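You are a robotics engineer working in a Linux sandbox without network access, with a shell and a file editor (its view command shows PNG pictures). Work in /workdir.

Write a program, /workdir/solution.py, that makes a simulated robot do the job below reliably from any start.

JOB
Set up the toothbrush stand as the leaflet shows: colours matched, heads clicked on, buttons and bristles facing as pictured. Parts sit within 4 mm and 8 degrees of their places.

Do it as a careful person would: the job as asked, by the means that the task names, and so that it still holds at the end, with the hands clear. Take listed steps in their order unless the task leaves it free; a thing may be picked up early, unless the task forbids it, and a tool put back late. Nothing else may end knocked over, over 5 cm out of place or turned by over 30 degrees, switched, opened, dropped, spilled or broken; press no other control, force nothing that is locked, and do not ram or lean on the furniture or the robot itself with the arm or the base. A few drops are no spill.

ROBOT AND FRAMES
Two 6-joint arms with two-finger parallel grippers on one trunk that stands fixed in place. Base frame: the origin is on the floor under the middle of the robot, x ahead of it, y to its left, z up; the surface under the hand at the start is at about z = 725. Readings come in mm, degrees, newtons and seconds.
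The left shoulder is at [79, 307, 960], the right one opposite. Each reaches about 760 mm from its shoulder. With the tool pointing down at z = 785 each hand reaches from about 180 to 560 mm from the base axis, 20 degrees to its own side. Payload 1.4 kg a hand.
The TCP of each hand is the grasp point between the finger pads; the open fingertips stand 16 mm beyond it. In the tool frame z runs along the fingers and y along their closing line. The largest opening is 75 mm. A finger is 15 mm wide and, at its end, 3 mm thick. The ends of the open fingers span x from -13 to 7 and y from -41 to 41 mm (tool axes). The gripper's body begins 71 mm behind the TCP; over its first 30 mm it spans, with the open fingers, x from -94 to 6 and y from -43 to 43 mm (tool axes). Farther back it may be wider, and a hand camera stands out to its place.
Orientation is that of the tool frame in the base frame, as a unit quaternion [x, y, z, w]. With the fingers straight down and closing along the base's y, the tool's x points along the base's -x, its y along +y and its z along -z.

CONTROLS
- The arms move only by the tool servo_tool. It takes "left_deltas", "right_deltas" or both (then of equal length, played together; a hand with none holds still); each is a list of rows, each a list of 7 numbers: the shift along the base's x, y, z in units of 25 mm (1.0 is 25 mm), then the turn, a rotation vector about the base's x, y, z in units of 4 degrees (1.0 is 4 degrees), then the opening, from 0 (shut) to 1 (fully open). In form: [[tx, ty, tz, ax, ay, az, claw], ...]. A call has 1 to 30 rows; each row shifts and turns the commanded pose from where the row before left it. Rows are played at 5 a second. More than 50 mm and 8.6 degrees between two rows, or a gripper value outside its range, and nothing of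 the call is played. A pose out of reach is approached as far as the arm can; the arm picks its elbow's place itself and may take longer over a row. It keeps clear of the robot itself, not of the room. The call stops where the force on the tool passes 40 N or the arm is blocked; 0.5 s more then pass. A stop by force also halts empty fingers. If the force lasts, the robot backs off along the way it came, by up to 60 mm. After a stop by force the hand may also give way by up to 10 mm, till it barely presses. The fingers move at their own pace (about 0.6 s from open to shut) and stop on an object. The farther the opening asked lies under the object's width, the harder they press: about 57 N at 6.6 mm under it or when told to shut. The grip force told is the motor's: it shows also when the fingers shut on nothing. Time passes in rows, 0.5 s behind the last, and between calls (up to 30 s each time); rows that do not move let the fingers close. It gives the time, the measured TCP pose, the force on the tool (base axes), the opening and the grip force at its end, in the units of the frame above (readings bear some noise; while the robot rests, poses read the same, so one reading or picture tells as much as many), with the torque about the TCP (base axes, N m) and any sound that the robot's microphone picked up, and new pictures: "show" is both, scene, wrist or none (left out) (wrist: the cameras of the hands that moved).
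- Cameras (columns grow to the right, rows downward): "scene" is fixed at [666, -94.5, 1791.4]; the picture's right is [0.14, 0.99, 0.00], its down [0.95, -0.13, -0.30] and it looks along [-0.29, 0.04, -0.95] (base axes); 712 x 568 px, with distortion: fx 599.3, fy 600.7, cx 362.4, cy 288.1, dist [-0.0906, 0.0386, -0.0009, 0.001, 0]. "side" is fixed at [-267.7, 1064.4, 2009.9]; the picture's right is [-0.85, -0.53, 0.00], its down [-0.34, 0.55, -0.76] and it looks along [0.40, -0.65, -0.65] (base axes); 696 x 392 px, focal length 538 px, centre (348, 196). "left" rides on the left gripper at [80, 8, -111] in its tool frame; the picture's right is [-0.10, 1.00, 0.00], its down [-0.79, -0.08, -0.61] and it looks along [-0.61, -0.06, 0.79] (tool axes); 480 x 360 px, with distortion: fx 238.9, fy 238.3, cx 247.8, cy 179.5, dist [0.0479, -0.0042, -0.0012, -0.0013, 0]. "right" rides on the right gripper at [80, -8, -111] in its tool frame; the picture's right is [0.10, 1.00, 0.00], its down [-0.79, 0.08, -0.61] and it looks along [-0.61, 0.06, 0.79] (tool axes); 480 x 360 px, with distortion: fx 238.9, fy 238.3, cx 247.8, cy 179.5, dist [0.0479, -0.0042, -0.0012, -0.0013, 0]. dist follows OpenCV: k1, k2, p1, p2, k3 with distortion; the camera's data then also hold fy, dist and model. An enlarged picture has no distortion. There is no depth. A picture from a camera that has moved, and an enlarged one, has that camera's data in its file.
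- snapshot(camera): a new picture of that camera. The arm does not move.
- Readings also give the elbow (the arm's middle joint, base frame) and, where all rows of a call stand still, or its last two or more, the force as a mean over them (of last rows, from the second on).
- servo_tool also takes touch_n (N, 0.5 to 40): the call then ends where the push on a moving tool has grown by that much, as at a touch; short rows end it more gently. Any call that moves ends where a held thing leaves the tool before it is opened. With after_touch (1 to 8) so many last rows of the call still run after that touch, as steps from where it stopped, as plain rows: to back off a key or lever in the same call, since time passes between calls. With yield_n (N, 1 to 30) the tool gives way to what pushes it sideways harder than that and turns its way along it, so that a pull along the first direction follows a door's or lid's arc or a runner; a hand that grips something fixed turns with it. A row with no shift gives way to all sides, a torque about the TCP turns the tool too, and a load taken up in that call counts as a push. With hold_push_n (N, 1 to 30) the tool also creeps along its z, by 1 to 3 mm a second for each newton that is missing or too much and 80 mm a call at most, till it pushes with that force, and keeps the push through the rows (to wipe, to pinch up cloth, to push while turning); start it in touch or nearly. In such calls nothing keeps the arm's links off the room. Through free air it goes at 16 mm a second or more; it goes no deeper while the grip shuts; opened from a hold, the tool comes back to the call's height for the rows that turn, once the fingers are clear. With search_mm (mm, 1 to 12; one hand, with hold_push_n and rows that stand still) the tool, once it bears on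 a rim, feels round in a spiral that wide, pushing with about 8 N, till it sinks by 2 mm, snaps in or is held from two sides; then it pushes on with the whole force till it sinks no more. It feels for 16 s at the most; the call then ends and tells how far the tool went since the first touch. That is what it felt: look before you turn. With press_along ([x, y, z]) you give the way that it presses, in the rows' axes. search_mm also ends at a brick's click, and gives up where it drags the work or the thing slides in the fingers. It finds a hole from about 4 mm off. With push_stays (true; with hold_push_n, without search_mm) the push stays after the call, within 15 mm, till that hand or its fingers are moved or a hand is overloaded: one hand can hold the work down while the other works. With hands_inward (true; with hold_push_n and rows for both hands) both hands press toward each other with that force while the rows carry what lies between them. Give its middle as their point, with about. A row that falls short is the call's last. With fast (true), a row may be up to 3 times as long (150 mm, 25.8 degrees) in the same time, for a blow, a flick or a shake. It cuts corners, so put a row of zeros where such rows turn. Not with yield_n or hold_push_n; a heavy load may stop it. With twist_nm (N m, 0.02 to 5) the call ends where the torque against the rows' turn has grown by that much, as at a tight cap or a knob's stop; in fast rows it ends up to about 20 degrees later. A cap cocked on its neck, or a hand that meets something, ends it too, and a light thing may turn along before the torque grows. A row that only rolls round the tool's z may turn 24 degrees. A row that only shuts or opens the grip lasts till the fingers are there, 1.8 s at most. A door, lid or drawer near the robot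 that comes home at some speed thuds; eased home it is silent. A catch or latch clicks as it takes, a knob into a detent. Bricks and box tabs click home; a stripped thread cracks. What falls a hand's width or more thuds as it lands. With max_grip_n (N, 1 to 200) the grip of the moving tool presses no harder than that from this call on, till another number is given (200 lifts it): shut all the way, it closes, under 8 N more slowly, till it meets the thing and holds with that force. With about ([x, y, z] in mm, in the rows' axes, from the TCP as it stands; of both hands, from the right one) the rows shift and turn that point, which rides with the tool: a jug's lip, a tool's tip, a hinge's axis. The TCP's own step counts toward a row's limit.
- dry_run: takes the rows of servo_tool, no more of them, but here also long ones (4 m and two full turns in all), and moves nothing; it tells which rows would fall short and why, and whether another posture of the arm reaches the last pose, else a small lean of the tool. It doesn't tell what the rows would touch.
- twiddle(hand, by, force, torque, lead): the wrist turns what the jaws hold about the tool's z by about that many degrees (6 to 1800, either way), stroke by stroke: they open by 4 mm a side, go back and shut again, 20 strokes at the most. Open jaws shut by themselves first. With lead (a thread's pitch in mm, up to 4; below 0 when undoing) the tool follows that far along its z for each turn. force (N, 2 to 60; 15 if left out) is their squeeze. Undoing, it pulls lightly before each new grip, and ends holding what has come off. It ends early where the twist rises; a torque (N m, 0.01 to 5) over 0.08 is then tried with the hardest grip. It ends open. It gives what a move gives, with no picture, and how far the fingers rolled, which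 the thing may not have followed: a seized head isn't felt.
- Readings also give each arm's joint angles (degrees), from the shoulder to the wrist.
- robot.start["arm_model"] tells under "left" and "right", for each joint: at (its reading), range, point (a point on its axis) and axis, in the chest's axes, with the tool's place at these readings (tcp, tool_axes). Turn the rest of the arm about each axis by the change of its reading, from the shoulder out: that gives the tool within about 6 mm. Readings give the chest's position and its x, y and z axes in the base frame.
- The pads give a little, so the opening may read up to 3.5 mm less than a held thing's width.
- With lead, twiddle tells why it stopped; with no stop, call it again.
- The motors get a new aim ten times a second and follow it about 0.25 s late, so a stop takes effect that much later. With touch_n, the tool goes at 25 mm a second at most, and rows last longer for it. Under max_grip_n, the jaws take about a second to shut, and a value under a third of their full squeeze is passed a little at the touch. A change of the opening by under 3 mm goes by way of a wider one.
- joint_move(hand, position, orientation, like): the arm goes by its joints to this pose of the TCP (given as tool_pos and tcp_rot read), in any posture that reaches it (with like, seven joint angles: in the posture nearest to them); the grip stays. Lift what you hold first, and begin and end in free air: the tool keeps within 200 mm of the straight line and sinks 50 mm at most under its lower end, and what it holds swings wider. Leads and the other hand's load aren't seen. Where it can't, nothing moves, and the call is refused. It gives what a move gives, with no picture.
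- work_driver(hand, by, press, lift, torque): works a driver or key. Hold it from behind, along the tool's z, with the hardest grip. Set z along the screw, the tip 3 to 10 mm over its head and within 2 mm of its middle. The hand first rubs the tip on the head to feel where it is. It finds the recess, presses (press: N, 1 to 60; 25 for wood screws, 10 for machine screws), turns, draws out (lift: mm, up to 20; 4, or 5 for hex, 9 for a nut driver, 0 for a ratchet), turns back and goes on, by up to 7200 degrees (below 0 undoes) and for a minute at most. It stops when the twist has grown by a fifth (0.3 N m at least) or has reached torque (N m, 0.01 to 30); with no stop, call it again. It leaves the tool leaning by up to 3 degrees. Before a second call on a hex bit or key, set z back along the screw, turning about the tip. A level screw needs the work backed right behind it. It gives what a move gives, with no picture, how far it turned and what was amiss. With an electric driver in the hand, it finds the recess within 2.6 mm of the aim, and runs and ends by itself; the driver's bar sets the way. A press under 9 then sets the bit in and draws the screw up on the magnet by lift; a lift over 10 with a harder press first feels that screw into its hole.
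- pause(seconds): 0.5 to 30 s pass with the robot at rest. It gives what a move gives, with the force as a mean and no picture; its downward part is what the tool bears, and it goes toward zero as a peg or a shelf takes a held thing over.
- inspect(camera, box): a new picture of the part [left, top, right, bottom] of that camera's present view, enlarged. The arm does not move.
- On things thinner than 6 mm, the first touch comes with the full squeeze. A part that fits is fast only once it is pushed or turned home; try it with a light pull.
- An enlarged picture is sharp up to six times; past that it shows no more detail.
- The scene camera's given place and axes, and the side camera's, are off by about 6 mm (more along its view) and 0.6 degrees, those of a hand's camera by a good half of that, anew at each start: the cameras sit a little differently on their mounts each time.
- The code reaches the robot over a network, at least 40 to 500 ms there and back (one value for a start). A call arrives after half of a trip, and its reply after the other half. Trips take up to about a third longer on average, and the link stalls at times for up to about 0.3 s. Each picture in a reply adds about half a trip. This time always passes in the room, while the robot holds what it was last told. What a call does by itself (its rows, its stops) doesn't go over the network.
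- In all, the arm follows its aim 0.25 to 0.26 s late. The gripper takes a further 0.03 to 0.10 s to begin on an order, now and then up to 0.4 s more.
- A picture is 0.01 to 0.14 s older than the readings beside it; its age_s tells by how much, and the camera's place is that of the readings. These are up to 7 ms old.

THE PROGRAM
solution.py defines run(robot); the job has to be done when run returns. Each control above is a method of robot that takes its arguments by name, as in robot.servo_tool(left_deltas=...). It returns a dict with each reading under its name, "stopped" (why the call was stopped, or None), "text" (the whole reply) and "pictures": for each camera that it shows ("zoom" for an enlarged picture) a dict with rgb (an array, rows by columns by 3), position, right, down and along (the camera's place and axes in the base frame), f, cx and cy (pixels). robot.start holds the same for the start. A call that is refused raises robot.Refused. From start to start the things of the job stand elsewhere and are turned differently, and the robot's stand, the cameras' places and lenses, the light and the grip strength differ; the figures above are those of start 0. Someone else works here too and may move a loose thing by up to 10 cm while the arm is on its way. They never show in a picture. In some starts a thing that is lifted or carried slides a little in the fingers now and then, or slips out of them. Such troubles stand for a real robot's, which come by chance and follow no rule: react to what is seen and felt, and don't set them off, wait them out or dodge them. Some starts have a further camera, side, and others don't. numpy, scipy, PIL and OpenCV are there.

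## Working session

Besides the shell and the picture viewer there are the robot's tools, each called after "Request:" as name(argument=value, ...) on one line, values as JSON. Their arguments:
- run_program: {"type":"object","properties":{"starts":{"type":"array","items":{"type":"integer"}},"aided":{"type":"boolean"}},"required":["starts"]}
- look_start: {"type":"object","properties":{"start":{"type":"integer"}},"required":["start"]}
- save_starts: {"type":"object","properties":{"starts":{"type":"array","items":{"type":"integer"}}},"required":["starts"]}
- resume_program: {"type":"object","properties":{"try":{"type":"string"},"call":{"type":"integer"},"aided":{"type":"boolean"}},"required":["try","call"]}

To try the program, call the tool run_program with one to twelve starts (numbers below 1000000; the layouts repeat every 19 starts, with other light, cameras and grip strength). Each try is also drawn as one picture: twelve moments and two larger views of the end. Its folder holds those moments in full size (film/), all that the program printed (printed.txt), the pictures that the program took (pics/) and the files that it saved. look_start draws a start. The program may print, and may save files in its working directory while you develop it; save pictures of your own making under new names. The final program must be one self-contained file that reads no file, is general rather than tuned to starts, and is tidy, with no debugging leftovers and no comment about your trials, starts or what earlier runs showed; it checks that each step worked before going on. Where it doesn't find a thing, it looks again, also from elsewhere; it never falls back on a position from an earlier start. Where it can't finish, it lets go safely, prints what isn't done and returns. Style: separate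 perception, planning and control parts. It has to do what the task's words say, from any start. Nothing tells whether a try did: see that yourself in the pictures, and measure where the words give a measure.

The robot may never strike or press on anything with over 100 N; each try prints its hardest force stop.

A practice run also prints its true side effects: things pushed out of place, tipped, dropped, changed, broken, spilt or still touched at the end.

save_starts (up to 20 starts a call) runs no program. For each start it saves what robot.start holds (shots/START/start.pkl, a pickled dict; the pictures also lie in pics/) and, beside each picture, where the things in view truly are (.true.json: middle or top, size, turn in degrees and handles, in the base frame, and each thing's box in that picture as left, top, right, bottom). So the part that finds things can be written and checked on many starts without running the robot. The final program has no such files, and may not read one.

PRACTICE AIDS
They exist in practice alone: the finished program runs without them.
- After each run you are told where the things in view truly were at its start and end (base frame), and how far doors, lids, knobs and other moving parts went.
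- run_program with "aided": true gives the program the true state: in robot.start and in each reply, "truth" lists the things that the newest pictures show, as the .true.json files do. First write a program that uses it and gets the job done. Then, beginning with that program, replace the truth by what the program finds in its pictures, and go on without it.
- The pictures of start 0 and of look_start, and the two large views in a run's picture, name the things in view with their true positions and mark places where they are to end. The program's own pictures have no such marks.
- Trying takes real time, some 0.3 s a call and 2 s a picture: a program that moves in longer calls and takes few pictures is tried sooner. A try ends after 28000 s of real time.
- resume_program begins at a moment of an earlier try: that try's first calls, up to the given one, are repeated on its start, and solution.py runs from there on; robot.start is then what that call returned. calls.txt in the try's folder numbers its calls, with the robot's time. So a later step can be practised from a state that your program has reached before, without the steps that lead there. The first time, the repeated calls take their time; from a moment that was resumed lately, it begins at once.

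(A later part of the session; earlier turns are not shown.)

```bash
cd /workdir; cat src/30_belief.py src/40_vision.py
```

```text
# =====================================================================
# Perception, part 1: one Kalman filter over the errors of the arms and the
# cameras and over the poses of all things.
# =====================================================================


class Node:
    """A frame that hangs on a parent (None: the room) and may have solids."""

    def __init__(self, name, local, parent=None, solids=()):
        self.name, self.local, self.parent, self.solids = name, local, parent, list(solids)
        self.slots = None

    @property
    def pose(self):
        return self.local if self.parent is None else self.parent.pose @ self.local

    def jacobian(self, size):
        """Twist of this frame, in its own axes, for a change of each state."""
        matrix = np.zeros((6, size))
        if self.parent is not None:
            matrix += adjoint(inverse(self.local)) @ self.parent.jacobian(size)
        if self.slots is not None:
            matrix[:, self.slots] += np.eye(6)
        return matrix

    def correct(self, change):
        self.local = self.local @ from_twist(change)

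    def rides_on(self, node):
        return self is node or (self.parent is not None and self.parent.rides_on(node))


class Hand(Node):
    """The true tool frame. Its states are the joints' offsets, a steady error and a drifting error in base
    axes, and the play of the base joint."""

    DEVIATION = np.r_[np.full(6, 1.6 * DEG), spread(6.5, 6.5, 0.6, 0.6), spread(1.6, 1.6, 0.25, 0.25), 0.1 * DEG]

    def __init__(self, name, reading):
        super().__init__(name, reading, solids=hand_solids(name))
        self.errors, self.reading, self.opening, self.held = np.zeros(len(self.DEVIATION)), reading, 0.0, None

    def _bend(self, joints):
        """How far the joints truly are from what their motors read."""
        pitch, bend = joints[..., 1:4].sum(-1) * DEG, np.zeros(joints.shape) + self.errors[:6] / DEG
        bend[..., 0] += self.errors[18] / DEG
        bend[..., 3] += 0.8 * np.cos(pitch)
        bend[..., 4] -= 0.84 * np.sin(pitch) * np.sin(joints[..., 4] * DEG)
        return bend

    def frames_at(self, joints):
        """The true frames of the links and, last, of the tool at these motor readings."""
        error = self.errors[6:12] + self.errors[12:18]
        return [moved(pose, error[:3], error[3:] / DEG) for pose in arm_frames(self.name, joints + self._bend(joints))]

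    def joints_for(self, poses):
        """What the motors must read for the tool to be truly at these poses; nan where it is out of reach."""
        error = self.errors[6:12] + self.errors[12:18]
        joints, slack = arm_joints(self.name, moved(poses, -error[:3], -error[3:] / DEG))
        joints = joints - self._bend(joints - self._bend(joints))
        return np.where(slack[..., None] > 0, joints, np.nan)

    @property
    def joints(self):
        return arm_joints(self.name, self.reading)[0]

    def jacobian(self, size):
        joints = arm_jacobian(self.name, self.joints + self._bend(self.joints))
        base = adjoint(frame(self.local[:3, :3].T))
        matrix = np.zeros((6, size))
        matrix[:, self.slots] = np.hstack([joints, base, base, joints[:, :1]])
        return matrix

    def correct(self, change):
        self.errors = self.errors + change
        self.local = self.frames_at(self.joints)[-1]

    def take_reading(self, reading, belief):
        offset, rotation = gap_between(self.reading, reading)
        self.reading = reading
        way = norm(offset) + 3 * norm(rotation)
        keep = np.ones(len(self.errors))
        if way > 0.6:
            keep[12:18], keep[18] = np.exp(-way / 400), np.exp(-way / 1.5)
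        belief.fade(self, keep, self.DEVIATION)
        self.correct((keep - 1) * self.errors)

    def fingers(self):
        return finger_solids(-1, self.opening / 2) + finger_solids(1, self.opening / 2)

    def placed(self, joints=None, opening=None):
        """All solids of this arm with their poses, as it is now or at other readings."""
        frames = self.frames_at(self.joints if joints is None else joints)
        return ([(solid, frames[link]) for link, solid in ARM_SOLIDS] + [(solid, frames[-1]) for solid in self.solids]
                + placed_fingers(frames[-1], self.opening if opening is None else opening))


class Belief:
    def __init__(self):
        self.nodes, self.covariance = [], np.zeros((0, 0))

    def add(self, node, deviation):
        size = len(self.covariance)
        node.slots = np.arange(size, size + len(deviation))
        self.covariance = np.pad(self.covariance, (0, len(deviation)))
        self.nodes.append(node)
        self.loosen(node, deviation)
        return node

    def loosen(self, node, deviation):
        """Adds doubt, given as standard deviations or as a covariance."""
        self.covariance[np.ix_(node.slots, node.slots)] += deviation if deviation.ndim == 2 else np.diag(deviation ** 2)

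    def fade(self, node, keep, deviation):
        """Keeps only a share of what is known of each of the node's states."""
        self.covariance[node.slots, :] *= keep[:, None]
        self.covariance[:, node.slots] *= keep
        self.loosen(node, deviation * np.sqrt(1 - keep ** 2))

    def reset(self, node, parent, local, deviation):
        """Forgets all that was known of a node and starts it anew."""
        node.parent, node.local = parent, local
        self.fade(node, np.zeros(6), deviation)

    def relative(self, node, reference):
        """Pose of the node in the reference's frame (None: the room), with its Jacobian."""
        size = len(self.covariance)
        if reference is None:
            return node.pose, node.jacobian(size)
        pose = inverse(reference.pose) @ node.pose
        return pose, node.jacobian(size) - adjoint(inverse(pose)) @ reference.jacobian(size)

    def doubt(self, node, reference):
        jacobian = self.relative(node, reference)[1]
        return jacobian @ self.covariance @ jacobian.T

    def hang(self, node, parent, change=np.eye(4)):
        """From now on the node moves with this parent; it stays where it is, but for a change in its own axes."""
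        local, jacobian = self.relative(node, parent)
        node.parent, node.local, jacobian = parent, local @ change, adjoint(inverse(change)) @ jacobian
        self.covariance[node.slots, :] = jacobian @ self.covariance
        self.covariance[:, node.slots] = self.covariance @ jacobian.T

    def update(self, jacobian, information, pull):
        """Takes in a measurement of jacobian @ state, given as information and information @ value."""
        shared = self.covariance @ jacobian.T
        gain = shared @ np.linalg.inv(np.eye(len(pull)) + information @ jacobian @ shared)
        change = gain @ pull
        self.covariance -= gain @ information @ shared.T
        self.covariance = (self.covariance + self.covariance.T) / 2
        for node in self.nodes:
            node.correct(change[node.slots])

    def pin(self, node, reference, pose, deviation):
        """Takes in that the node lies at this pose in the reference's frame."""
        now, jacobian = self.relative(node, reference)
        information = np.diag(1 / np.square(deviation))
        self.update(jacobian, information, information @ to_twist(inverse(now) @ pose))


# =====================================================================
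# Perception, part 2: colours in a picture, and outlines matched to it.
# =====================================================================

# Colours as (log red/green, log blue/green, log brightness) against the table's wood: mean, deviation.
PALETTE = {
    'wood': ((0.005, -0.005, -0.06), (0.03, 0.04, 0.2)),
    'green': ((-0.52, -0.08, -0.6), (0.12, 0.08, 0.33)),
    'orange': ((0.34, -0.31, -0.55), (0.08, 0.11, 0.33)),
    'purple': ((0.09, 0.63, -0.6), (0.06, 0.11, 0.33)),
    'yellow': ((0.0, -0.41, -0.2), (0.04, 0.08, 0.28)),
    'teal': ((-0.59, 0.35, -0.26), (0.1, 0.045, 0.22)),
    'blue': ((-0.5, 0.55, -0.8), (0.13, 0.08, 0.42)),
    'white': ((-0.12, 0.19, 0.05), (0.035, 0.045, 0.27)),
    'sky': ((-0.275, 0.3, 0.02), (0.03, 0.03, 0.17)),
    'slate': ((-0.16, 0.26, -0.62), (0.028, 0.04, 0.22)),
    'black': ((-0.1, 0.18, -1.25), (0.04, 0.06, 0.33)),
}
# Mixtures of those, and which one stands for a solid's colour when it may lie in the shade.
MIXTURES = {'dark': ('slate', 'black'), 'grey': ('white', 'slate', 'black'), 'bristle': ('blue', 'white'),
            'tufts': ('blue', 'white', 'slate', 'black')}
SHADED = {'slate': 'dark', 'white': 'grey', 'bristle': 'tufts'}


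def colour_features(rgb):
    logs = np.log(np.asarray(rgb, np.float32) + 6)
    red, green, blue = logs[..., 0], logs[..., 1], logs[..., 2]
    return np.stack([red - green, blue - green, (red + green + blue) / 3], -1)


def wood_colour(pictures):
    """The commonest warm colour in the pictures: the table, which serves as the white balance."""
    features = np.vstack([colour_features(picture['rgb'][::4, ::4]).reshape(-1, 3) for picture in pictures])
    warm = features[(features[:, 0] - features[:, 1] > 0.24) & (features[:, 2] > 4.0)]
    if not len(warm):
        return None
    colour = np.median(warm, 0)
    for _ in range(5):
        colour = np.median(warm[np.argsort(norm((warm - colour) * (1, 1, 0.1)))[:len(warm) // 2 + 1]], 0)
    return colour


def picture_pose(picture):
    axes = np.column_stack([picture['right'], picture['down'], picture['along']])
    return frame(Rotation.from_matrix(axes).as_matrix(), picture['position'])


def sample(image, pixels):
    """Bilinear samples of an image at an array (..., 2) of pixels."""
    flat = pixels.reshape(-1, 2).astype(np.float32)
    rows = np.resize(flat, (len(flat) // 1024 + 1, 1024, 2))
    values = cv2.remap(image, rows, None, cv2.INTER_LINEAR, borderMode=cv2.BORDER_REPLICATE)
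    return values.reshape(-1, *image.shape[2:])[:len(flat)].reshape(pixels.shape[:-1] + image.shape[2:])


class View:
    """A picture without distortion, with each pixel's share in each colour."""

    def __init__(self, picture, camera, wood):
        self.camera, self.focal = camera, float(picture['f'])
        self.centre = np.array([picture['cx'], picture['cy']]) - 0.5
        self.rgb = picture['rgb'].astype(np.float32)
        self.size = np.array(self.rgb.shape[1::-1])
        valid = np.ones(self.rgb.shape[:2], np.float32)
        if picture.get('dist') is not None:
            lens, ideal = (np.array([[self.focal, 0, self.centre[0]], [0, fy, self.centre[1]], [0, 0, 1]])
                           for fy in (picture['fy'], self.focal))
            maps = cv2.initUndistortRectifyMap(lens, np.array(picture['dist'], float), None, ideal,
                                               tuple(map(int, self.size)), cv2.CV_32FC1)
            self.rgb = cv2.remap(self.rgb, *maps, cv2.INTER_CUBIC, borderMode=cv2.BORDER_REPLICATE).clip(0, 255)
            valid = cv2.remap(valid, *maps, cv2.INTER_NEAREST)
        self.inland = cv2.erode(valid, np.ones((9, 9), np.uint8), borderValue=0)
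        self.features = colour_features(cv2.GaussianBlur(self.rgb, (0, 0), 0.7)) - wood.astype(np.float32)
        likelihood = {name: (1 + np.square((self.features - np.float32(mean)) / np.float32(deviation)).sum(-1) / 8)
                      ** -5.5 / np.float32(np.prod(deviation)) for name, (mean, deviation) in PALETTE.items()}
        total = sum(likelihood.values()) + 0.5
        self.share = {name: value / total for name, value in likelihood.items()}
        self.share.update({name: sum(self.share[part] for part in parts) for name, parts in MIXTURES.items()})

    def project(self, points):
        return self.centre + self.focal * points[..., :2] / np.maximum(points[..., 2:], 1)

    def rays(self, pixels):
        flat = (pixels - self.centre) / self.focal
        return unit(np.concatenate([flat, np.ones(flat.shape[:-1] + (1,))], -1))

    def contains(self, pixels):
        return sample(self.inland, pixels.clip(-1, 2000)) > 0.5

    def silhouette(self, solid, pose):
        """The outline of a solid as a convex polygon; None if it reaches behind the camera."""
        seen = apply(pose, solid.points)
        return cv2.convexHull(self.project(seen).astype(np.float32)) if seen[:, 2].min() > 10 else None

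    def mask(self, placed):
        """The pixels that these solids cover."""
        image = np.zeros(self.rgb.shape[:2], np.uint8)
        for solid, pose in placed:
            if (polygon := self.silhouette(solid, pose)) is not None:
                cv2.fillConvexPoly(image, polygon.round().astype(np.int32), 1)
        return image

    def blobs(self, colour, hidden):
        """Patches of one colour, as convex polygons."""
        image = ((self.share[colour] > 0.5) & (hidden == 0) & (self.inland > 0)).astype(np.uint8)
        contours = cv2.findContours(image, cv2.RETR_EXTERNAL, cv2.CHAIN_APPROX_SIMPLE)[0]
        hulls = [cv2.convexHull(contour).astype(np.float32) for contour in contours if cv2.contourArea(contour) > 8]
        return sorted(hulls, key=cv2.contourArea)[::-1][:12]

    def motion(self, pose, points):
        """How the pixels of a thing's points move with its twist: (n, 2, 6)."""
        seen = apply(pose, points)
        lens = np.zeros((len(points), 2, 3))
        lens[:, 0, 0] = lens[:, 1, 1] = 1
        lens[:, :, 2] = -seen[:, :2] / seen[:, 2:]
        linear = lens * (self.focal / seen[:, 2])[:, None, None] @ pose[:3, :3]
        return np.concatenate([linear, np.cross(points[:, None], linear)], -1)


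def first_hits(rays, placed):
    """For rays from the camera: depth and index of the nearest of (solid, pose in the camera's frame)."""
    depth, index = np.full(len(rays), np.inf), np.full(len(rays), -1)
    for number, (solid, pose) in enumerate(placed):
        entry = solid.entry(-pose[:3, 3] @ pose[:3, :3], rays @ pose[:3, :3])
        nearer = entry < depth
        depth[nearer], index[nearer] = entry[nearer], number
    return depth, index


class Outline:
    """Points on the visible outline of a thing, with outward normals and the colour inside."""

    def __init__(self, view, solids, pose, others):
        placed = [(solid, pose) for solid in solids] + others
        pieces = [piece for number, solid in enumerate(solids)
                  if solid.traced and (piece := self._trace(view, solid, pose, number)) is not None]
        if not pieces:
            self.points = np.zeros((0, 3))
            return
        points, normals, owner, inset, pitch = (np.concatenate(column) for column in zip(*pieces))
        seen = apply(pose, points)
        pixels, step = view.project(seen), normals * inset[:, None]
        depth, hit = first_hits(view.rays(np.vstack([pixels - step, pixels + step])), placed)
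        inner, outer = np.split(hit, 2)
        colours = np.array([solid.colour for solid, _ in placed] + ['nothing'])
        covered = (outer >= len(solids)) & (depth[len(points):] < norm(seen) - 4)
        inside, outside = colours[owner], colours[outer]
        keep = (inner == owner) & (outside != inside) & ~covered
        keep &= ~(np.isin(inside, list(SHADED)) & np.isin(outside, ('dark', 'bristle')))
        keep &= ~((inside == 'bristle') & np.isin(outside, list(SHADED)))
        self.points, self.normals, self.inset, self.pitch = points[keep], normals[keep], inset[keep], pitch[keep]
        self.owner, self.rough = owner[keep], np.where(inside[keep] == 'bristle', 0.35, 0.08)
        self.colours = np.array([own if beside in SHADED else SHADED.get(own, own)
                                 for own, beside in zip(inside[keep], outside[keep])])

    @staticmethod
    def _trace(view, solid, pose, number):
        seen = apply(pose, solid.points)
        if seen[:, 2].min() < 10:
            return None
        pixels = view.project(seen)
        order = cv2.convexHull(pixels.astype(np.float32), returnPoints=False).ravel()
        corners, ends = pixels[order], np.roll(order, -1)
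        sides = pixels[ends] - corners
        lengths = norm(sides)
        thickness = 2 * cv2.contourArea(corners.astype(np.float32)) / lengths.sum()
        spacing = np.clip(min(lengths.sum(), 1500) / 120, 2, None)
        along = np.arange(spacing / 2, lengths.sum(), spacing)
        side = np.searchsorted(np.cumsum(lengths), along)
        part = (along - (np.cumsum(lengths) - lengths)[side]) / lengths[side]
        first, last = order[side], ends[side]
        part = part * seen[first, 2] / (part * seen[first, 2] + (1 - part) * seen[last, 2])
        points = solid.points[first] + part[:, None] * (solid.points[last] - solid.points[first])
        normals = unit(sides[side]) @ [[0, -1], [1, 0]]
        seen = apply(pose, points)
        keep = view.contains(view.project(seen))
        if thickness < 1.2 or not keep.any():
            return None
        count = keep.sum()
        return (points[keep], normals[keep], np.full(count, number),
                np.full(count, np.clip(0.5 * thickness, 1.3, 3.0)), spacing * seen[keep, 2] / view.focal)

    def __len__(self):
        return len(self.points)

    def shares(self, view, pixels):
        """Each point's own colour's share at pixels (n, ..., 2)."""
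        values = np.zeros(pixels.shape[:-1], np.float32)
        for colour in set(self.colours):
            chosen = self.colours == colour
            values[chosen] = sample(view.share[colour], pixels[chosen])
        return values

    def sides(self, view, pixels, least=0.0):
        """The share of its own colour just inside and just outside each point, at pixels (n, k, 2)."""
        step = (self.normals * np.maximum(self.inset, least)[:, None])[:, None]
        return self.shares(view, pixels - step), self.shares(view, pixels + step)

    def edges(self, view, pixels, reach):
        """The best edge near each pixel along its normal: offset and quality from 0 to 1."""
        offsets = np.arange(-2 * reach - 3, 2 * reach + 3.1, 0.5)
        line = pixels[:, None] + offsets[:, None] * self.normals[:, None]
        across = (self.normals @ [[0, 1], [-1, 0]])[:, None]
        profile = sum(sample(view.rgb, line + side * across) for side in (-0.8, 0, 0.8)) / 3
        slope = 2 * ndimage.gaussian_filter1d(profile, 1.5, axis=1, order=1)
        strength = np.sqrt(np.square(slope).sum(-1) - 0.6 * np.square(slope.sum(-1)) / 3)
        before, middle, after = strength[:, :-2], strength[:, 1:-1], strength[:, 2:]
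        inside, outside = self.sides(view, line[:, 1:-1])
        quality = ((middle > before) & (middle >= after)) * middle ** 2 / (middle ** 2 + 6) \
            * np.sqrt((inside * (1 - 0.95 * outside)).clip(0, 1))
        best = (quality * np.sqrt(middle) * np.exp(-0.5 * (offsets[1:-1] / reach) ** 2)).argmax(1)
        at = np.arange(len(best)), best
        fine = 0.25 * (before[at] - after[at]) / np.minimum(before[at] - 2 * middle[at] + after[at], -1e-6)
        return offsets[1:-1][best] + fine.clip(-0.25, 0.25), quality[at]


class Match:
    """A thing's outline fitted to a view, starting from its expected pose in the camera's frame.

    twist is the correction to that pose, information what the view tells of it, support the share of the
    visible outline that was found, and filled the share that has the thing's colour inside."""

    def __init__(self, view, solids, pose, doubt, others):
        self.twist, self.information, self.support, self.count = np.zeros(6), np.zeros((6, 6)), 0.0, 0
        self.pull, self.surprise, self.filled = np.zeros(6), 0.0, 0.0
        outline = Outline(view, solids, pose, others)
        if len(outline) < 8:
            return
        prior = np.linalg.inv(doubt + np.diag(spread(0.02, 0.02, 0.01, 0.01) ** 2))
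        slide, blur = self._slide(view, outline, pose, doubt)
        for round_, reach in enumerate((np.clip(blur, 2.5, 12), np.clip(blur / 2, 2, 6), 2.0, 1.5)):
            now = pose @ from_twist(self.twist)
            if round_ in (1, 3):
                outline = Outline(view, solids, now, others)
                if len(outline) < 8:
                    self.count = 0
                    return
            self._fit(view, outline, now, prior, slide if round_ == 0 else np.zeros(2), reach)
        self.outline, self.surprise = outline, self.twist @ prior @ self.twist
        self.certain = self.count >= 60 or (blur < 2 and norm(slide) < 4)

    def blurred(self, deviation):
        """Information and pull with the model's own error taken into account."""
        share = np.linalg.inv(np.eye(6) + self.information * deviation ** 2)
        return share @ self.information, share @ self.pull

    @staticmethod
    def _slide(view, outline, pose, doubt):
        """The shift of the whole outline that fits best, and how much it may still be out of shape."""
        motion = view.motion(pose, outline.points)
        common = motion.mean(0)
        scatter = common @ doubt @ common.T + np.eye(2)
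        rest = np.einsum('ni,nij->nj', outline.normals, motion - common)
        blur = 1.5 * np.sqrt(np.percentile(np.einsum('ni,ij,nj->n', rest, doubt, rest), 80))
        pixels = view.project(apply(pose, outline.points))
        slide, span = np.zeros(2), np.minimum(3.5 * np.sqrt(np.diag(scatter)), 150)
        while True:
            step = max(1.0, span.max() / 16)
            slides = slide + np.stack(np.meshgrid(*[np.arange(-(s // step), s // step + 1) * step for s in span]),
                                      -1).reshape(-1, 2)
            inside, outside = outline.sides(view, pixels[:, None] + slides, 0.7 * max(step, blur))
            score = (inside - outside).mean(0)
            score -= 0.008 * np.einsum('ni,ij,nj->n', slides, np.linalg.inv(scatter), slides)
            slide = slides[score.argmax()]
            if step <= 1.5:
                return slide, blur
            span = np.full(2, 1.5 * step)

    def _fit(self, view, outline, now, prior, slide, reach):
        seen = apply(now, outline.points)
        offsets, quality = outline.edges(view, view.project(seen) + slide, reach)
        rows = np.einsum('ni,nij->nj', outline.normals, view.motion(now, outline.points))
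        wanted = offsets + outline.normals @ slide + rows @ self.twist
        rows = np.c_[rows, np.ones(len(rows))]                  # the last unknown: how far all edges swell
        noise = np.hypot(0.3, outline.rough * view.focal / seen[:, 2])
        weight = quality * np.minimum(outline.pitch / 8, 1) / noise ** 2
        prior = np.pad(prior, (0, 1))
        prior[6, 6] = 1 / 0.3 ** 2
        miss = offsets
        for scale in np.geomspace(2 * reach, max(reach / 2, 0.7), 6):
            trust = weight / (1 + (miss / np.maximum(scale, 1.5 * noise)) ** 2) ** 2
            normal, pull = rows.T * trust @ rows, rows.T * trust @ wanted
            solution = np.linalg.solve(normal + prior, pull)
            miss = wanted - rows @ solution
        swell = normal[:6, 6] / (normal[6, 6] + prior[6, 6])
        self.twist = solution[:6]
        self.information, self.pull = normal[:6, :6] - np.outer(swell, normal[6, :6]), pull[:6] - swell * pull[6]
        self.found = (quality > 0.25) & (np.abs(miss) < np.maximum(1.2, 3 * noise))
        inside, outside = outline.sides(view, view.project(seen)[:, None])
        self.count = (self.found | (np.minimum(inside, outside)[:, 0] < 0.5)).sum()
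        self.filled = inside.mean()
        self.support, self.miss = self.found.sum() / max(self.count, 1), miss + solution[6]
```

```bash
cd /workdir; cat src/50_scene.py
```

```text
# =====================================================================
# Perception, part 3: the scene. Known things are followed from picture to
# picture; unknown and missing ones are searched for by their colour.
# =====================================================================

# For each kind of thing: its solids, the colour to search for, and the yaws that look different.
KINDS = {
    'stand': (stand_solids, 'slate', 360), 'rack': (rack_solids, 'sky', 180), 'holder': (holder_solids, 'white', 180),
    'beaker': (beaker_solids, 'yellow', 0), 'handle': (handle_solids, None, 0),
    'dispenser': (dispenser_solids, 'teal', 0), 'ring': (ring_solids, None, 0), 'head': (head_solids, 'white', 0),
    'leaflet': (leaflet_solids, None, 0),
}
FLOORS = {'stand': STAND_FLOOR, 'rack': RACK_FLOOR, 'holder': HOLDER_FLOOR}
PLAN_X, PLAN_Y = np.arange(100, 1000, 5.0), np.arange(-700, 700, 5.0)


class Thing(Node):
    def __init__(self, kind, label=None):
        solids, key, self.yaws = KINDS[kind]
        super().__init__(kind if label is None else f'{label} {kind}', np.eye(4),
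                         solids=solids(label) if label in COLOURS else solids())
        self.kind, self.label, self.key = kind, label, key or label
        self.round = kind in ('ring', 'dispenser', 'beaker')
        self.known, self.faced = False, kind not in ('handle', 'head')
        self.seen = self.missed = 0             # the last pictures that showed it, and that should have

    @property
    def shape(self):
        """The solids to look for; the button or bristles are left out while the front is unknown."""
        return self.solids if self.faced else self.solids[:-1]

    @property
    def lost(self):
        return not self.known or self.missed > self.seen

    def placed(self):
        pose = self.pose
        return [(solid, pose) for solid in self.shape]

    def slack(self):
        """The covariance of how far it may have been nudged, or have slid in the fingers, unnoticed."""
        if isinstance(self.parent, Hand):
            slides = adjoint(inverse(self.local)) * (3, 1, 4, 2 * DEG, 6 * DEG, 2 * DEG)
            return slides @ slides.T + np.diag(spread(0, 2, 0, 4) ** 2)
        return np.diag((spread(6, 0.3, 0.3, 4) if self.parent is None else spread(1, 2, 2, 8)) ** 2)

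    def span(self, low=0.0, high=np.inf):
        """The corners of a box around the part of the thing between two heights."""
        points = np.vstack([solid.points for solid in self.solids])
        least, most = points.min(0), points.max(0)
        least[2], most[2] = max(low, least[2]), min(high, most[2])
        return apply(self.pose, np.array(list(itertools.product(*zip(least, most)))))


class Scene:
    def __init__(self, start):
        self.belief, self.hands, self.cameras, self.mounts = Belief(), {}, {}, {}
        for name in HANDS:
            self.hands[name] = self.belief.add(Hand(name, self._reading(start, name)), Hand.DEVIATION)
        for name, picture in start['pictures'].items():
            pose, hand = picture_pose(picture), self.hands.get(name)
            if hand:
                self.mounts[name] = pose = inverse(hand.reading) @ pose
            deviation = spread(2.2, 4.6, 0.3, 0.3) if hand else spread(5, 10, 0.6, 0.6)
            self.cameras[name] = self.belief.add(Node(name, pose, hand), deviation)
        labels = {'handle': COLOURS, 'ring': COLOURS, 'head': ('first', 'second', 'third')}
        things = [Thing(kind, label) for kind in KINDS for label in labels.get(kind, [None])]
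        self.things = {thing.name: self.belief.add(thing, np.zeros(6)) for thing in things}
        self.lenses, self.samples = dict(start['pictures']), {name: [] for name in self.cameras}
        self.wood, self.count, self.edges = {}, 0, None
        self.plan = np.zeros((3, len(PLAN_X), len(PLAN_Y)), np.float32)
        self.read(start)

    @staticmethod
    def _reading(reply, name):
        return frame(Rotation.from_quat(reply[f'{name}_tcp_rot']).as_matrix(), reply[f'{name}_tool_pos'])

    def read(self, reply):
        for name, hand in self.hands.items():
            if f'{name}_tool_pos' in reply:
                hand.take_reading(self._reading(reply, name), self.belief)
                hand.opening = reply[f'{name}_width']

    def known(self, *kinds):
        return [thing for thing in self.things.values() if thing.known and (not kinds or thing.kind in kinds)]

    def see(self, name, picture, enlarged=False, search=True):
        """Takes in one picture of the named camera."""
        hand = self.hands.get(name)
        if hand:
            hand.take_reading(picture_pose(picture) @ inverse(self.mounts[name]), self.belief)
        if not enlarged and len(self.samples[name]) < 5:
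            self.samples[name].append(picture)
            self.wood[name] = wood_colour(self.samples[name])
        if self.wood.get(name) is None:
            return None
        self.count += 1
        view = View(picture, self.cameras[name], self.wood[name])
        if hand and hand.held is None and not enlarged:
            self._see_fingers(view, hand)
        for thing in self._in_view(view):
            self._follow(view, thing)
        for thing in self.things.values():
            if search and thing.lost and thing.parent is None and thing.kind != 'leaflet':
                self._search(view, thing)
            if not thing.faced and thing.seen == self.count:
                self._find_front(view, thing)
        if not enlarged and not self.things['leaflet'].known:
            self._map(view)
        return view

    def solids(self, *but):
        """The solids of the arms and the known things with their poses, but for those of the given nodes."""
        return [item for node in (*self.hands.values(), *self.known()) if node not in but for item in node.placed()]

    def clear_share(self, name, camera, points, placed):
        """The share of the points that the named camera would see from this pose, past the given solids."""
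        back, lens = inverse(camera), self.lenses[name]
        seen = apply(back, points)
        pixels = (lens['cx'], lens['cy']) + lens['f'] * seen[:, :2] / seen[:, 2:].clip(1, None)
        inside = ((pixels > 20) & (pixels < np.array(lens['rgb'].shape[1::-1]) - 20)).all(1) & (seen[:, 2] > 20)
        if not inside.any():
            return 0.0
        return np.mean(inside & (first_hits(unit(seen), [(solid, back @ pose) for solid, pose in placed])[0] > norm(seen)))

    # ----- following known things -----

    def _others(self, view, *but):
        back = inverse(view.camera.pose)
        return [(solid, back @ pose) for solid, pose in self.solids(*but)]

    def _in_view(self, view):
        """The known things in the picture, the clearest first."""
        back, weights = inverse(view.camera.pose), {}
        for thing in self.known():
            outline = Outline(view, thing.shape, back @ thing.pose, [])
            if len(outline):
                outline = Outline(view, thing.shape, back @ thing.pose, self._others(view, thing))
                weights[thing] = len(outline) * (0.3 if thing.kind in ('head', 'ring', 'holder') else 1)
        return sorted((thing for thing in weights if weights[thing]), key=weights.get, reverse=True)

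    def _see_fingers(self, view, hand):
        pose, jacobian = self.belief.relative(hand, view.camera)
        doubt = self.belief.doubt(hand, view.camera)
        match = Match(view, hand.fingers(), pose, doubt + np.diag(spread(0.3, 0.3, 0.1, 0.1) ** 2), [])
        if match.count > 20 and match.support > 0.7 and match.surprise < 25:
            self.belief.update(jacobian, *match.blurred(spread(0.4, 0.4, 0.5, 0.5)))

    def _follow(self, view, thing):
        pose, jacobian = self.belief.relative(thing, view.camera)
        doubt, others = self.belief.doubt(thing, view.camera), self._others(view, thing)
        match = Match(view, thing.shape, pose, doubt, others)
        if match.count < 12:
            return
        if match.support < 0.8 or match.surprise > 25:
            slack = thing.slack()
            wider = Match(view, thing.shape, pose, doubt + slack, others)
            if (wider.count >= 30 and wider.support > 0.75 and wider.surprise < 25
                    and (wider.support > match.support + 0.15 or match.surprise > 25)):
                self.belief.loosen(thing, slack)
                match = wider
        if match.surprise < 25 and match.support > (0.6 if match.certain else 0.75):
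            self.belief.update(jacobian, *match.blurred(spread(0.15, 0.15, 0.08, 0.08)))
            if match.count >= 20:
                thing.seen = self.count
        elif match.count >= 20 and match.filled < 0.3:
            thing.missed = self.count

    def _find_front(self, view, thing):
        """Turns the thing so that its button or bristles lie where the picture shows them."""
        mark, yaws = thing.solids[-1], np.arange(0, 360, 5)
        colour = 'white' if thing.kind == 'handle' else 'blue'
        poses = inverse(view.camera.pose) @ thing.pose @ turn('z', yaws)
        spots = apply(poses, np.array([[0, mark.points[:, 1].min() + 1, mark.centre[2]]]))[:, 0]
        rays, pixels = unit(spots), view.project(spots)
        size = view.focal * 10 / spots[:, 2] * (rays * poses[:, :3, 1]).sum(1)
        hidden = first_hits(rays, self._others(view, thing))[0] < norm(spots)
        evidence = sample(view.share[colour], pixels) * ((size > 3) & view.contains(pixels) & ~hidden)
        if (evidence > 0.6).sum() >= 3:
            mean = np.sum(evidence ** 4 * np.exp(1j * yaws * DEG))
            if abs(mean) > 0.9 * np.sum(evidence ** 4):
                self.belief.hang(thing, thing.parent, turn('z', np.angle(mean) / DEG))
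                self.belief.loosen(thing, spread(0, 0, 0, 10))
                thing.faced = True

    # ----- searching -----

    def floor_at(self, point, thing):
        """The height of what a thing at this point stands on."""
        for plate_ in self.known(*FLOORS):
            local = apply(inverse(plate_.pose), np.array([point]))[0]
            if thing.kind not in FLOORS and (np.abs(local[:2]) < plate_.solids[0].points[:, :2].max(0)).all():
                return TABLE_Z + FLOORS[plate_.kind]
        return TABLE_Z

    def _guesses(self, view, thing, blob):
        """Poses in which a solid of the thing's key colour would cover the blob, with the overlap."""
        camera, area = view.camera.pose, cv2.contourArea(blob)
        moments = cv2.moments(blob)
        ray = camera[:3, :3] @ view.rays(np.array([moments['m10'], moments['m01']]) / moments['m00'])
        attitudes = turn('z', np.arange(0, max(thing.yaws, 1), 6))
        back, guesses = inverse(camera), []
        for solid in [solid for solid in thing.shape if solid.colour == thing.key and solid.traced]:
            poses, overlaps = [], []
            for attitude in attitudes if ray[2] < -0.1 else []:
                centre, floor = apply(attitude, solid.centre[None])[0], TABLE_Z
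                for _ in range(2):
                    point = camera[:3, 3] + ray * (floor + centre[2] - camera[2, 3]) / ray[2]
                    floor = self.floor_at(point, thing)
                poses.append(shift(*(point - centre)) @ attitude)
                polygon = view.silhouette(solid, back @ poses[-1])
                shared = 0 if polygon is None else cv2.intersectConvexConvex(polygon, blob)[0]
                overlaps.append(shared and shared / (cv2.contourArea(polygon) + area - shared))
                if not poses[1:] and (polygon is None or not 0.15 < area / cv2.contourArea(polygon) < 3):
                    break
            peaks = ndimage.maximum_filter1d(overlaps or [0], 9, mode='wrap')
            guesses += [(overlap, pose) for overlap, peak, pose in zip(overlaps, peaks, poses) if overlap == peak > 0.3]
        return guesses

    def _plausible(self, view, thing, pose):
        """Whether a thing can be there: on the table, and not inside another one."""
        if not (PLAN_X[0] < pose[0, 3] < PLAN_X[-1] and PLAN_Y[0] < pose[1, 3] < PLAN_Y[-1]):
            return False
        middle = apply(pose, thing.solids[0].centre[None])
        for other in self.known():
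            local = apply(inverse(other.pose), middle)[0]
            if other is not thing and other.kind != 'holder' and not other.lost and any(
                    (solid.planes[:, :3] @ local + solid.planes[:, 3]).max() < 0 for solid in other.solids):
                return False
        angles = np.linspace(0, 2 * np.pi, 16, endpoint=False)
        size = np.abs(thing.solids[0].points[:, :2]).max(0) + (30 if thing.kind == 'handle' else 10)
        around = np.c_[np.c_[np.cos(angles), np.sin(angles)] * size * 1.3, np.zeros(16)]
        pixels = view.project(apply(inverse(view.camera.pose) @ pose, around))
        return sample(view.share['wood'] + view.share['sky'], pixels).mean() > 0.3

    def _search(self, view, thing):
        if thing.kind == 'head' and not thing.seen:
            return
        others, back = self._others(view, thing), inverse(view.camera.pose)
        fingers = [(solid, pose) for solid, pose in others if solid.colour == 'dark' and solid.radius < 75]
        hidden = cv2.dilate(view.mask(fingers if view.camera.parent else []), np.ones((7, 7), np.uint8))
        guesses = [guess for blob in view.blobs(thing.key, hidden) for guess in self._guesses(view, thing, blob)]
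        guesses = [guess for guess in guesses if self._plausible(view, thing, guess[1])]
        deviation = spread(14, 3 if thing.kind == 'handle' else 0.2, 0.1, 6)
        best, score = None, 0
        for _, pose in sorted(guesses, key=lambda guess: -guess[0])[:4]:
            carried = adjoint(inverse(back @ pose))
            doubt = carried @ self.belief.doubt(view.camera, None) @ carried.T
            match = Match(view, thing.shape, back @ pose, doubt + np.diag(deviation ** 2), others)
            if match.count >= (14 if thing.kind == 'ring' else 50) and match.support > 0.78 and match.filled > 0.6:
                if match.support * match.count ** 0.25 > score:
                    best, score = (pose, match), match.support * match.count ** 0.25
        if best:
            pose, match = best
            self.belief.reset(thing, None, pose, deviation)
            self.belief.update(self.belief.relative(thing, view.camera)[1], match.information, match.pull)
            self._found(view, thing)

    def _found(self, view, thing):
        thing.known, thing.seen, thing.faced = True, self.count, thing.kind not in ('handle', 'head')
        if thing.kind == 'rack':
            self._find_heads(view, thing)

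    def _find_heads(self, view, rack):
        """Turns the rack so that its heads stand where the picture shows them."""
        heads = [thing for thing in self.things.values() if thing.kind == 'head']
        places = [shift(x, RACK_Y, RACK_FLOOR) for x in RACK_X]
        axis = np.vstack([apply(place, np.array([(0, 0, z) for z in range(25, 70, 5)])) for place in places])
        pixels = view.project(apply(inverse(view.camera.pose) @ rack.pose @ turn('z', [0, 180]), axis))
        shown = sample(view.share['bristle'], pixels).mean(1)
        if abs(shown[0] - shown[1]) < 0.25 and any(head.parent is rack or not head.seen for head in heads):
            rack.known = False
            return
        self.belief.hang(rack, None, turn('z', 180 * shown.argmax()))
        for head, place in zip(heads, places):
            if not head.seen:
                self.belief.reset(head, rack, place, spread(0.4, 0.3, 0.6, 6))
                head.known, head.faced, head.seen = True, True, self.count

    def settle(self, thing):
        """Takes in that a thing stands upright on what lies under it."""
        pose = thing.pose
        upright = shift(*pose[:2, 3], self.floor_at(pose[:3, 3], thing)) @ turn('z', yaw_of(pose))
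        self.belief.pin(thing, None, upright, spread(1e3, 0.2, 0.2, 1e3))

    # ----- the table and the leaflet -----

    def _map(self, view):
        """Adds the picture to a plan of the table's plane: how often seen, as wood and as white."""
        points = np.stack(np.broadcast_arrays(PLAN_X[:, None], PLAN_Y, TABLE_Z), -1)
        seen = apply(inverse(view.camera.pose), points)
        pixels = view.project(seen).clip(-1, 2000)
        hidden = cv2.dilate(view.mask(self._others(view)), np.ones((5, 5), np.uint8))
        doubt = self.belief.doubt(view.camera, None)
        blur = np.trace(doubt[:3, :3]) + np.trace(doubt[3:5, 3:5]) * (norm(seen) ** 2 / (view.camera.pose[2, 3] - TABLE_Z)) ** 2
        weight = (seen[..., 2] > 50) * view.contains(pixels) * (sample(hidden, pixels) == 0) * 100 / (100 + blur)
        self.plan += weight * np.stack([np.ones_like(weight), *(sample(view.share[c], pixels) for c in ('wood', 'white'))])

    def find_table(self):
        """The table is the hull of the largest wooden patch."""
        wood = ndimage.binary_opening(self.plan[1] > 0.7 * (self.plan[0] + 0.05), iterations=3)
        patches, count = ndimage.label(wood)
        if count:
            i, j = np.nonzero(patches == 1 + np.bincount(patches[wood] - 1).argmax())
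            self.edges = ConvexHull(np.c_[PLAN_X[i], PLAN_Y[j]]).equations

    def inland(self, points):
        """How far points lie inside the table's edges."""
        return -(points[..., :2] @ self.edges[:, :2].T + self.edges[:, 2]).max(-1)

    def find_leaflet(self):
        """The leaflet's lower edge has white behind it, and wood before it and at both ends."""
        wood, white = self.plan[1:] / (self.plan[0] + 0.05)
        grid = np.stack(np.broadcast_arrays(np.arange(-55, 56)[:, None] * 5.0, np.arange(-55, 56) * 5.0, 0.0), -1)
        best = 0
        for yaw in range(0, 360, 3):
            x, y = np.moveaxis(apply(turn('z', -yaw), grid)[..., :2], -1, 0)
            behind, before = (np.abs(x) < 205) & (0 < y) & (y < 50), (np.abs(x) < 205) & (-30 < y) & (y < 0)
            ends = (np.abs(np.abs(x) - 230) < 15) & (-10 < y) & (y < 25)
            score = sum(cv2.filter2D(image, -1, (part / part.sum()).astype(np.float32), borderType=cv2.BORDER_CONSTANT)
                        for image, part in ((white - wood, behind), (wood - white, before), (wood - white, ends)))
            if score.max() > best:
                best, (i, j) = score.max(), np.unravel_index(score.argmax(), score.shape)
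                pose = shift(PLAN_X[i], PLAN_Y[j], TABLE_Z) @ turn('z', yaw)
        if best > 1.4:
            self.belief.reset(self.things['leaflet'], None, pose, np.zeros(6))
            self.things['leaflet'].known = True
        return best
```

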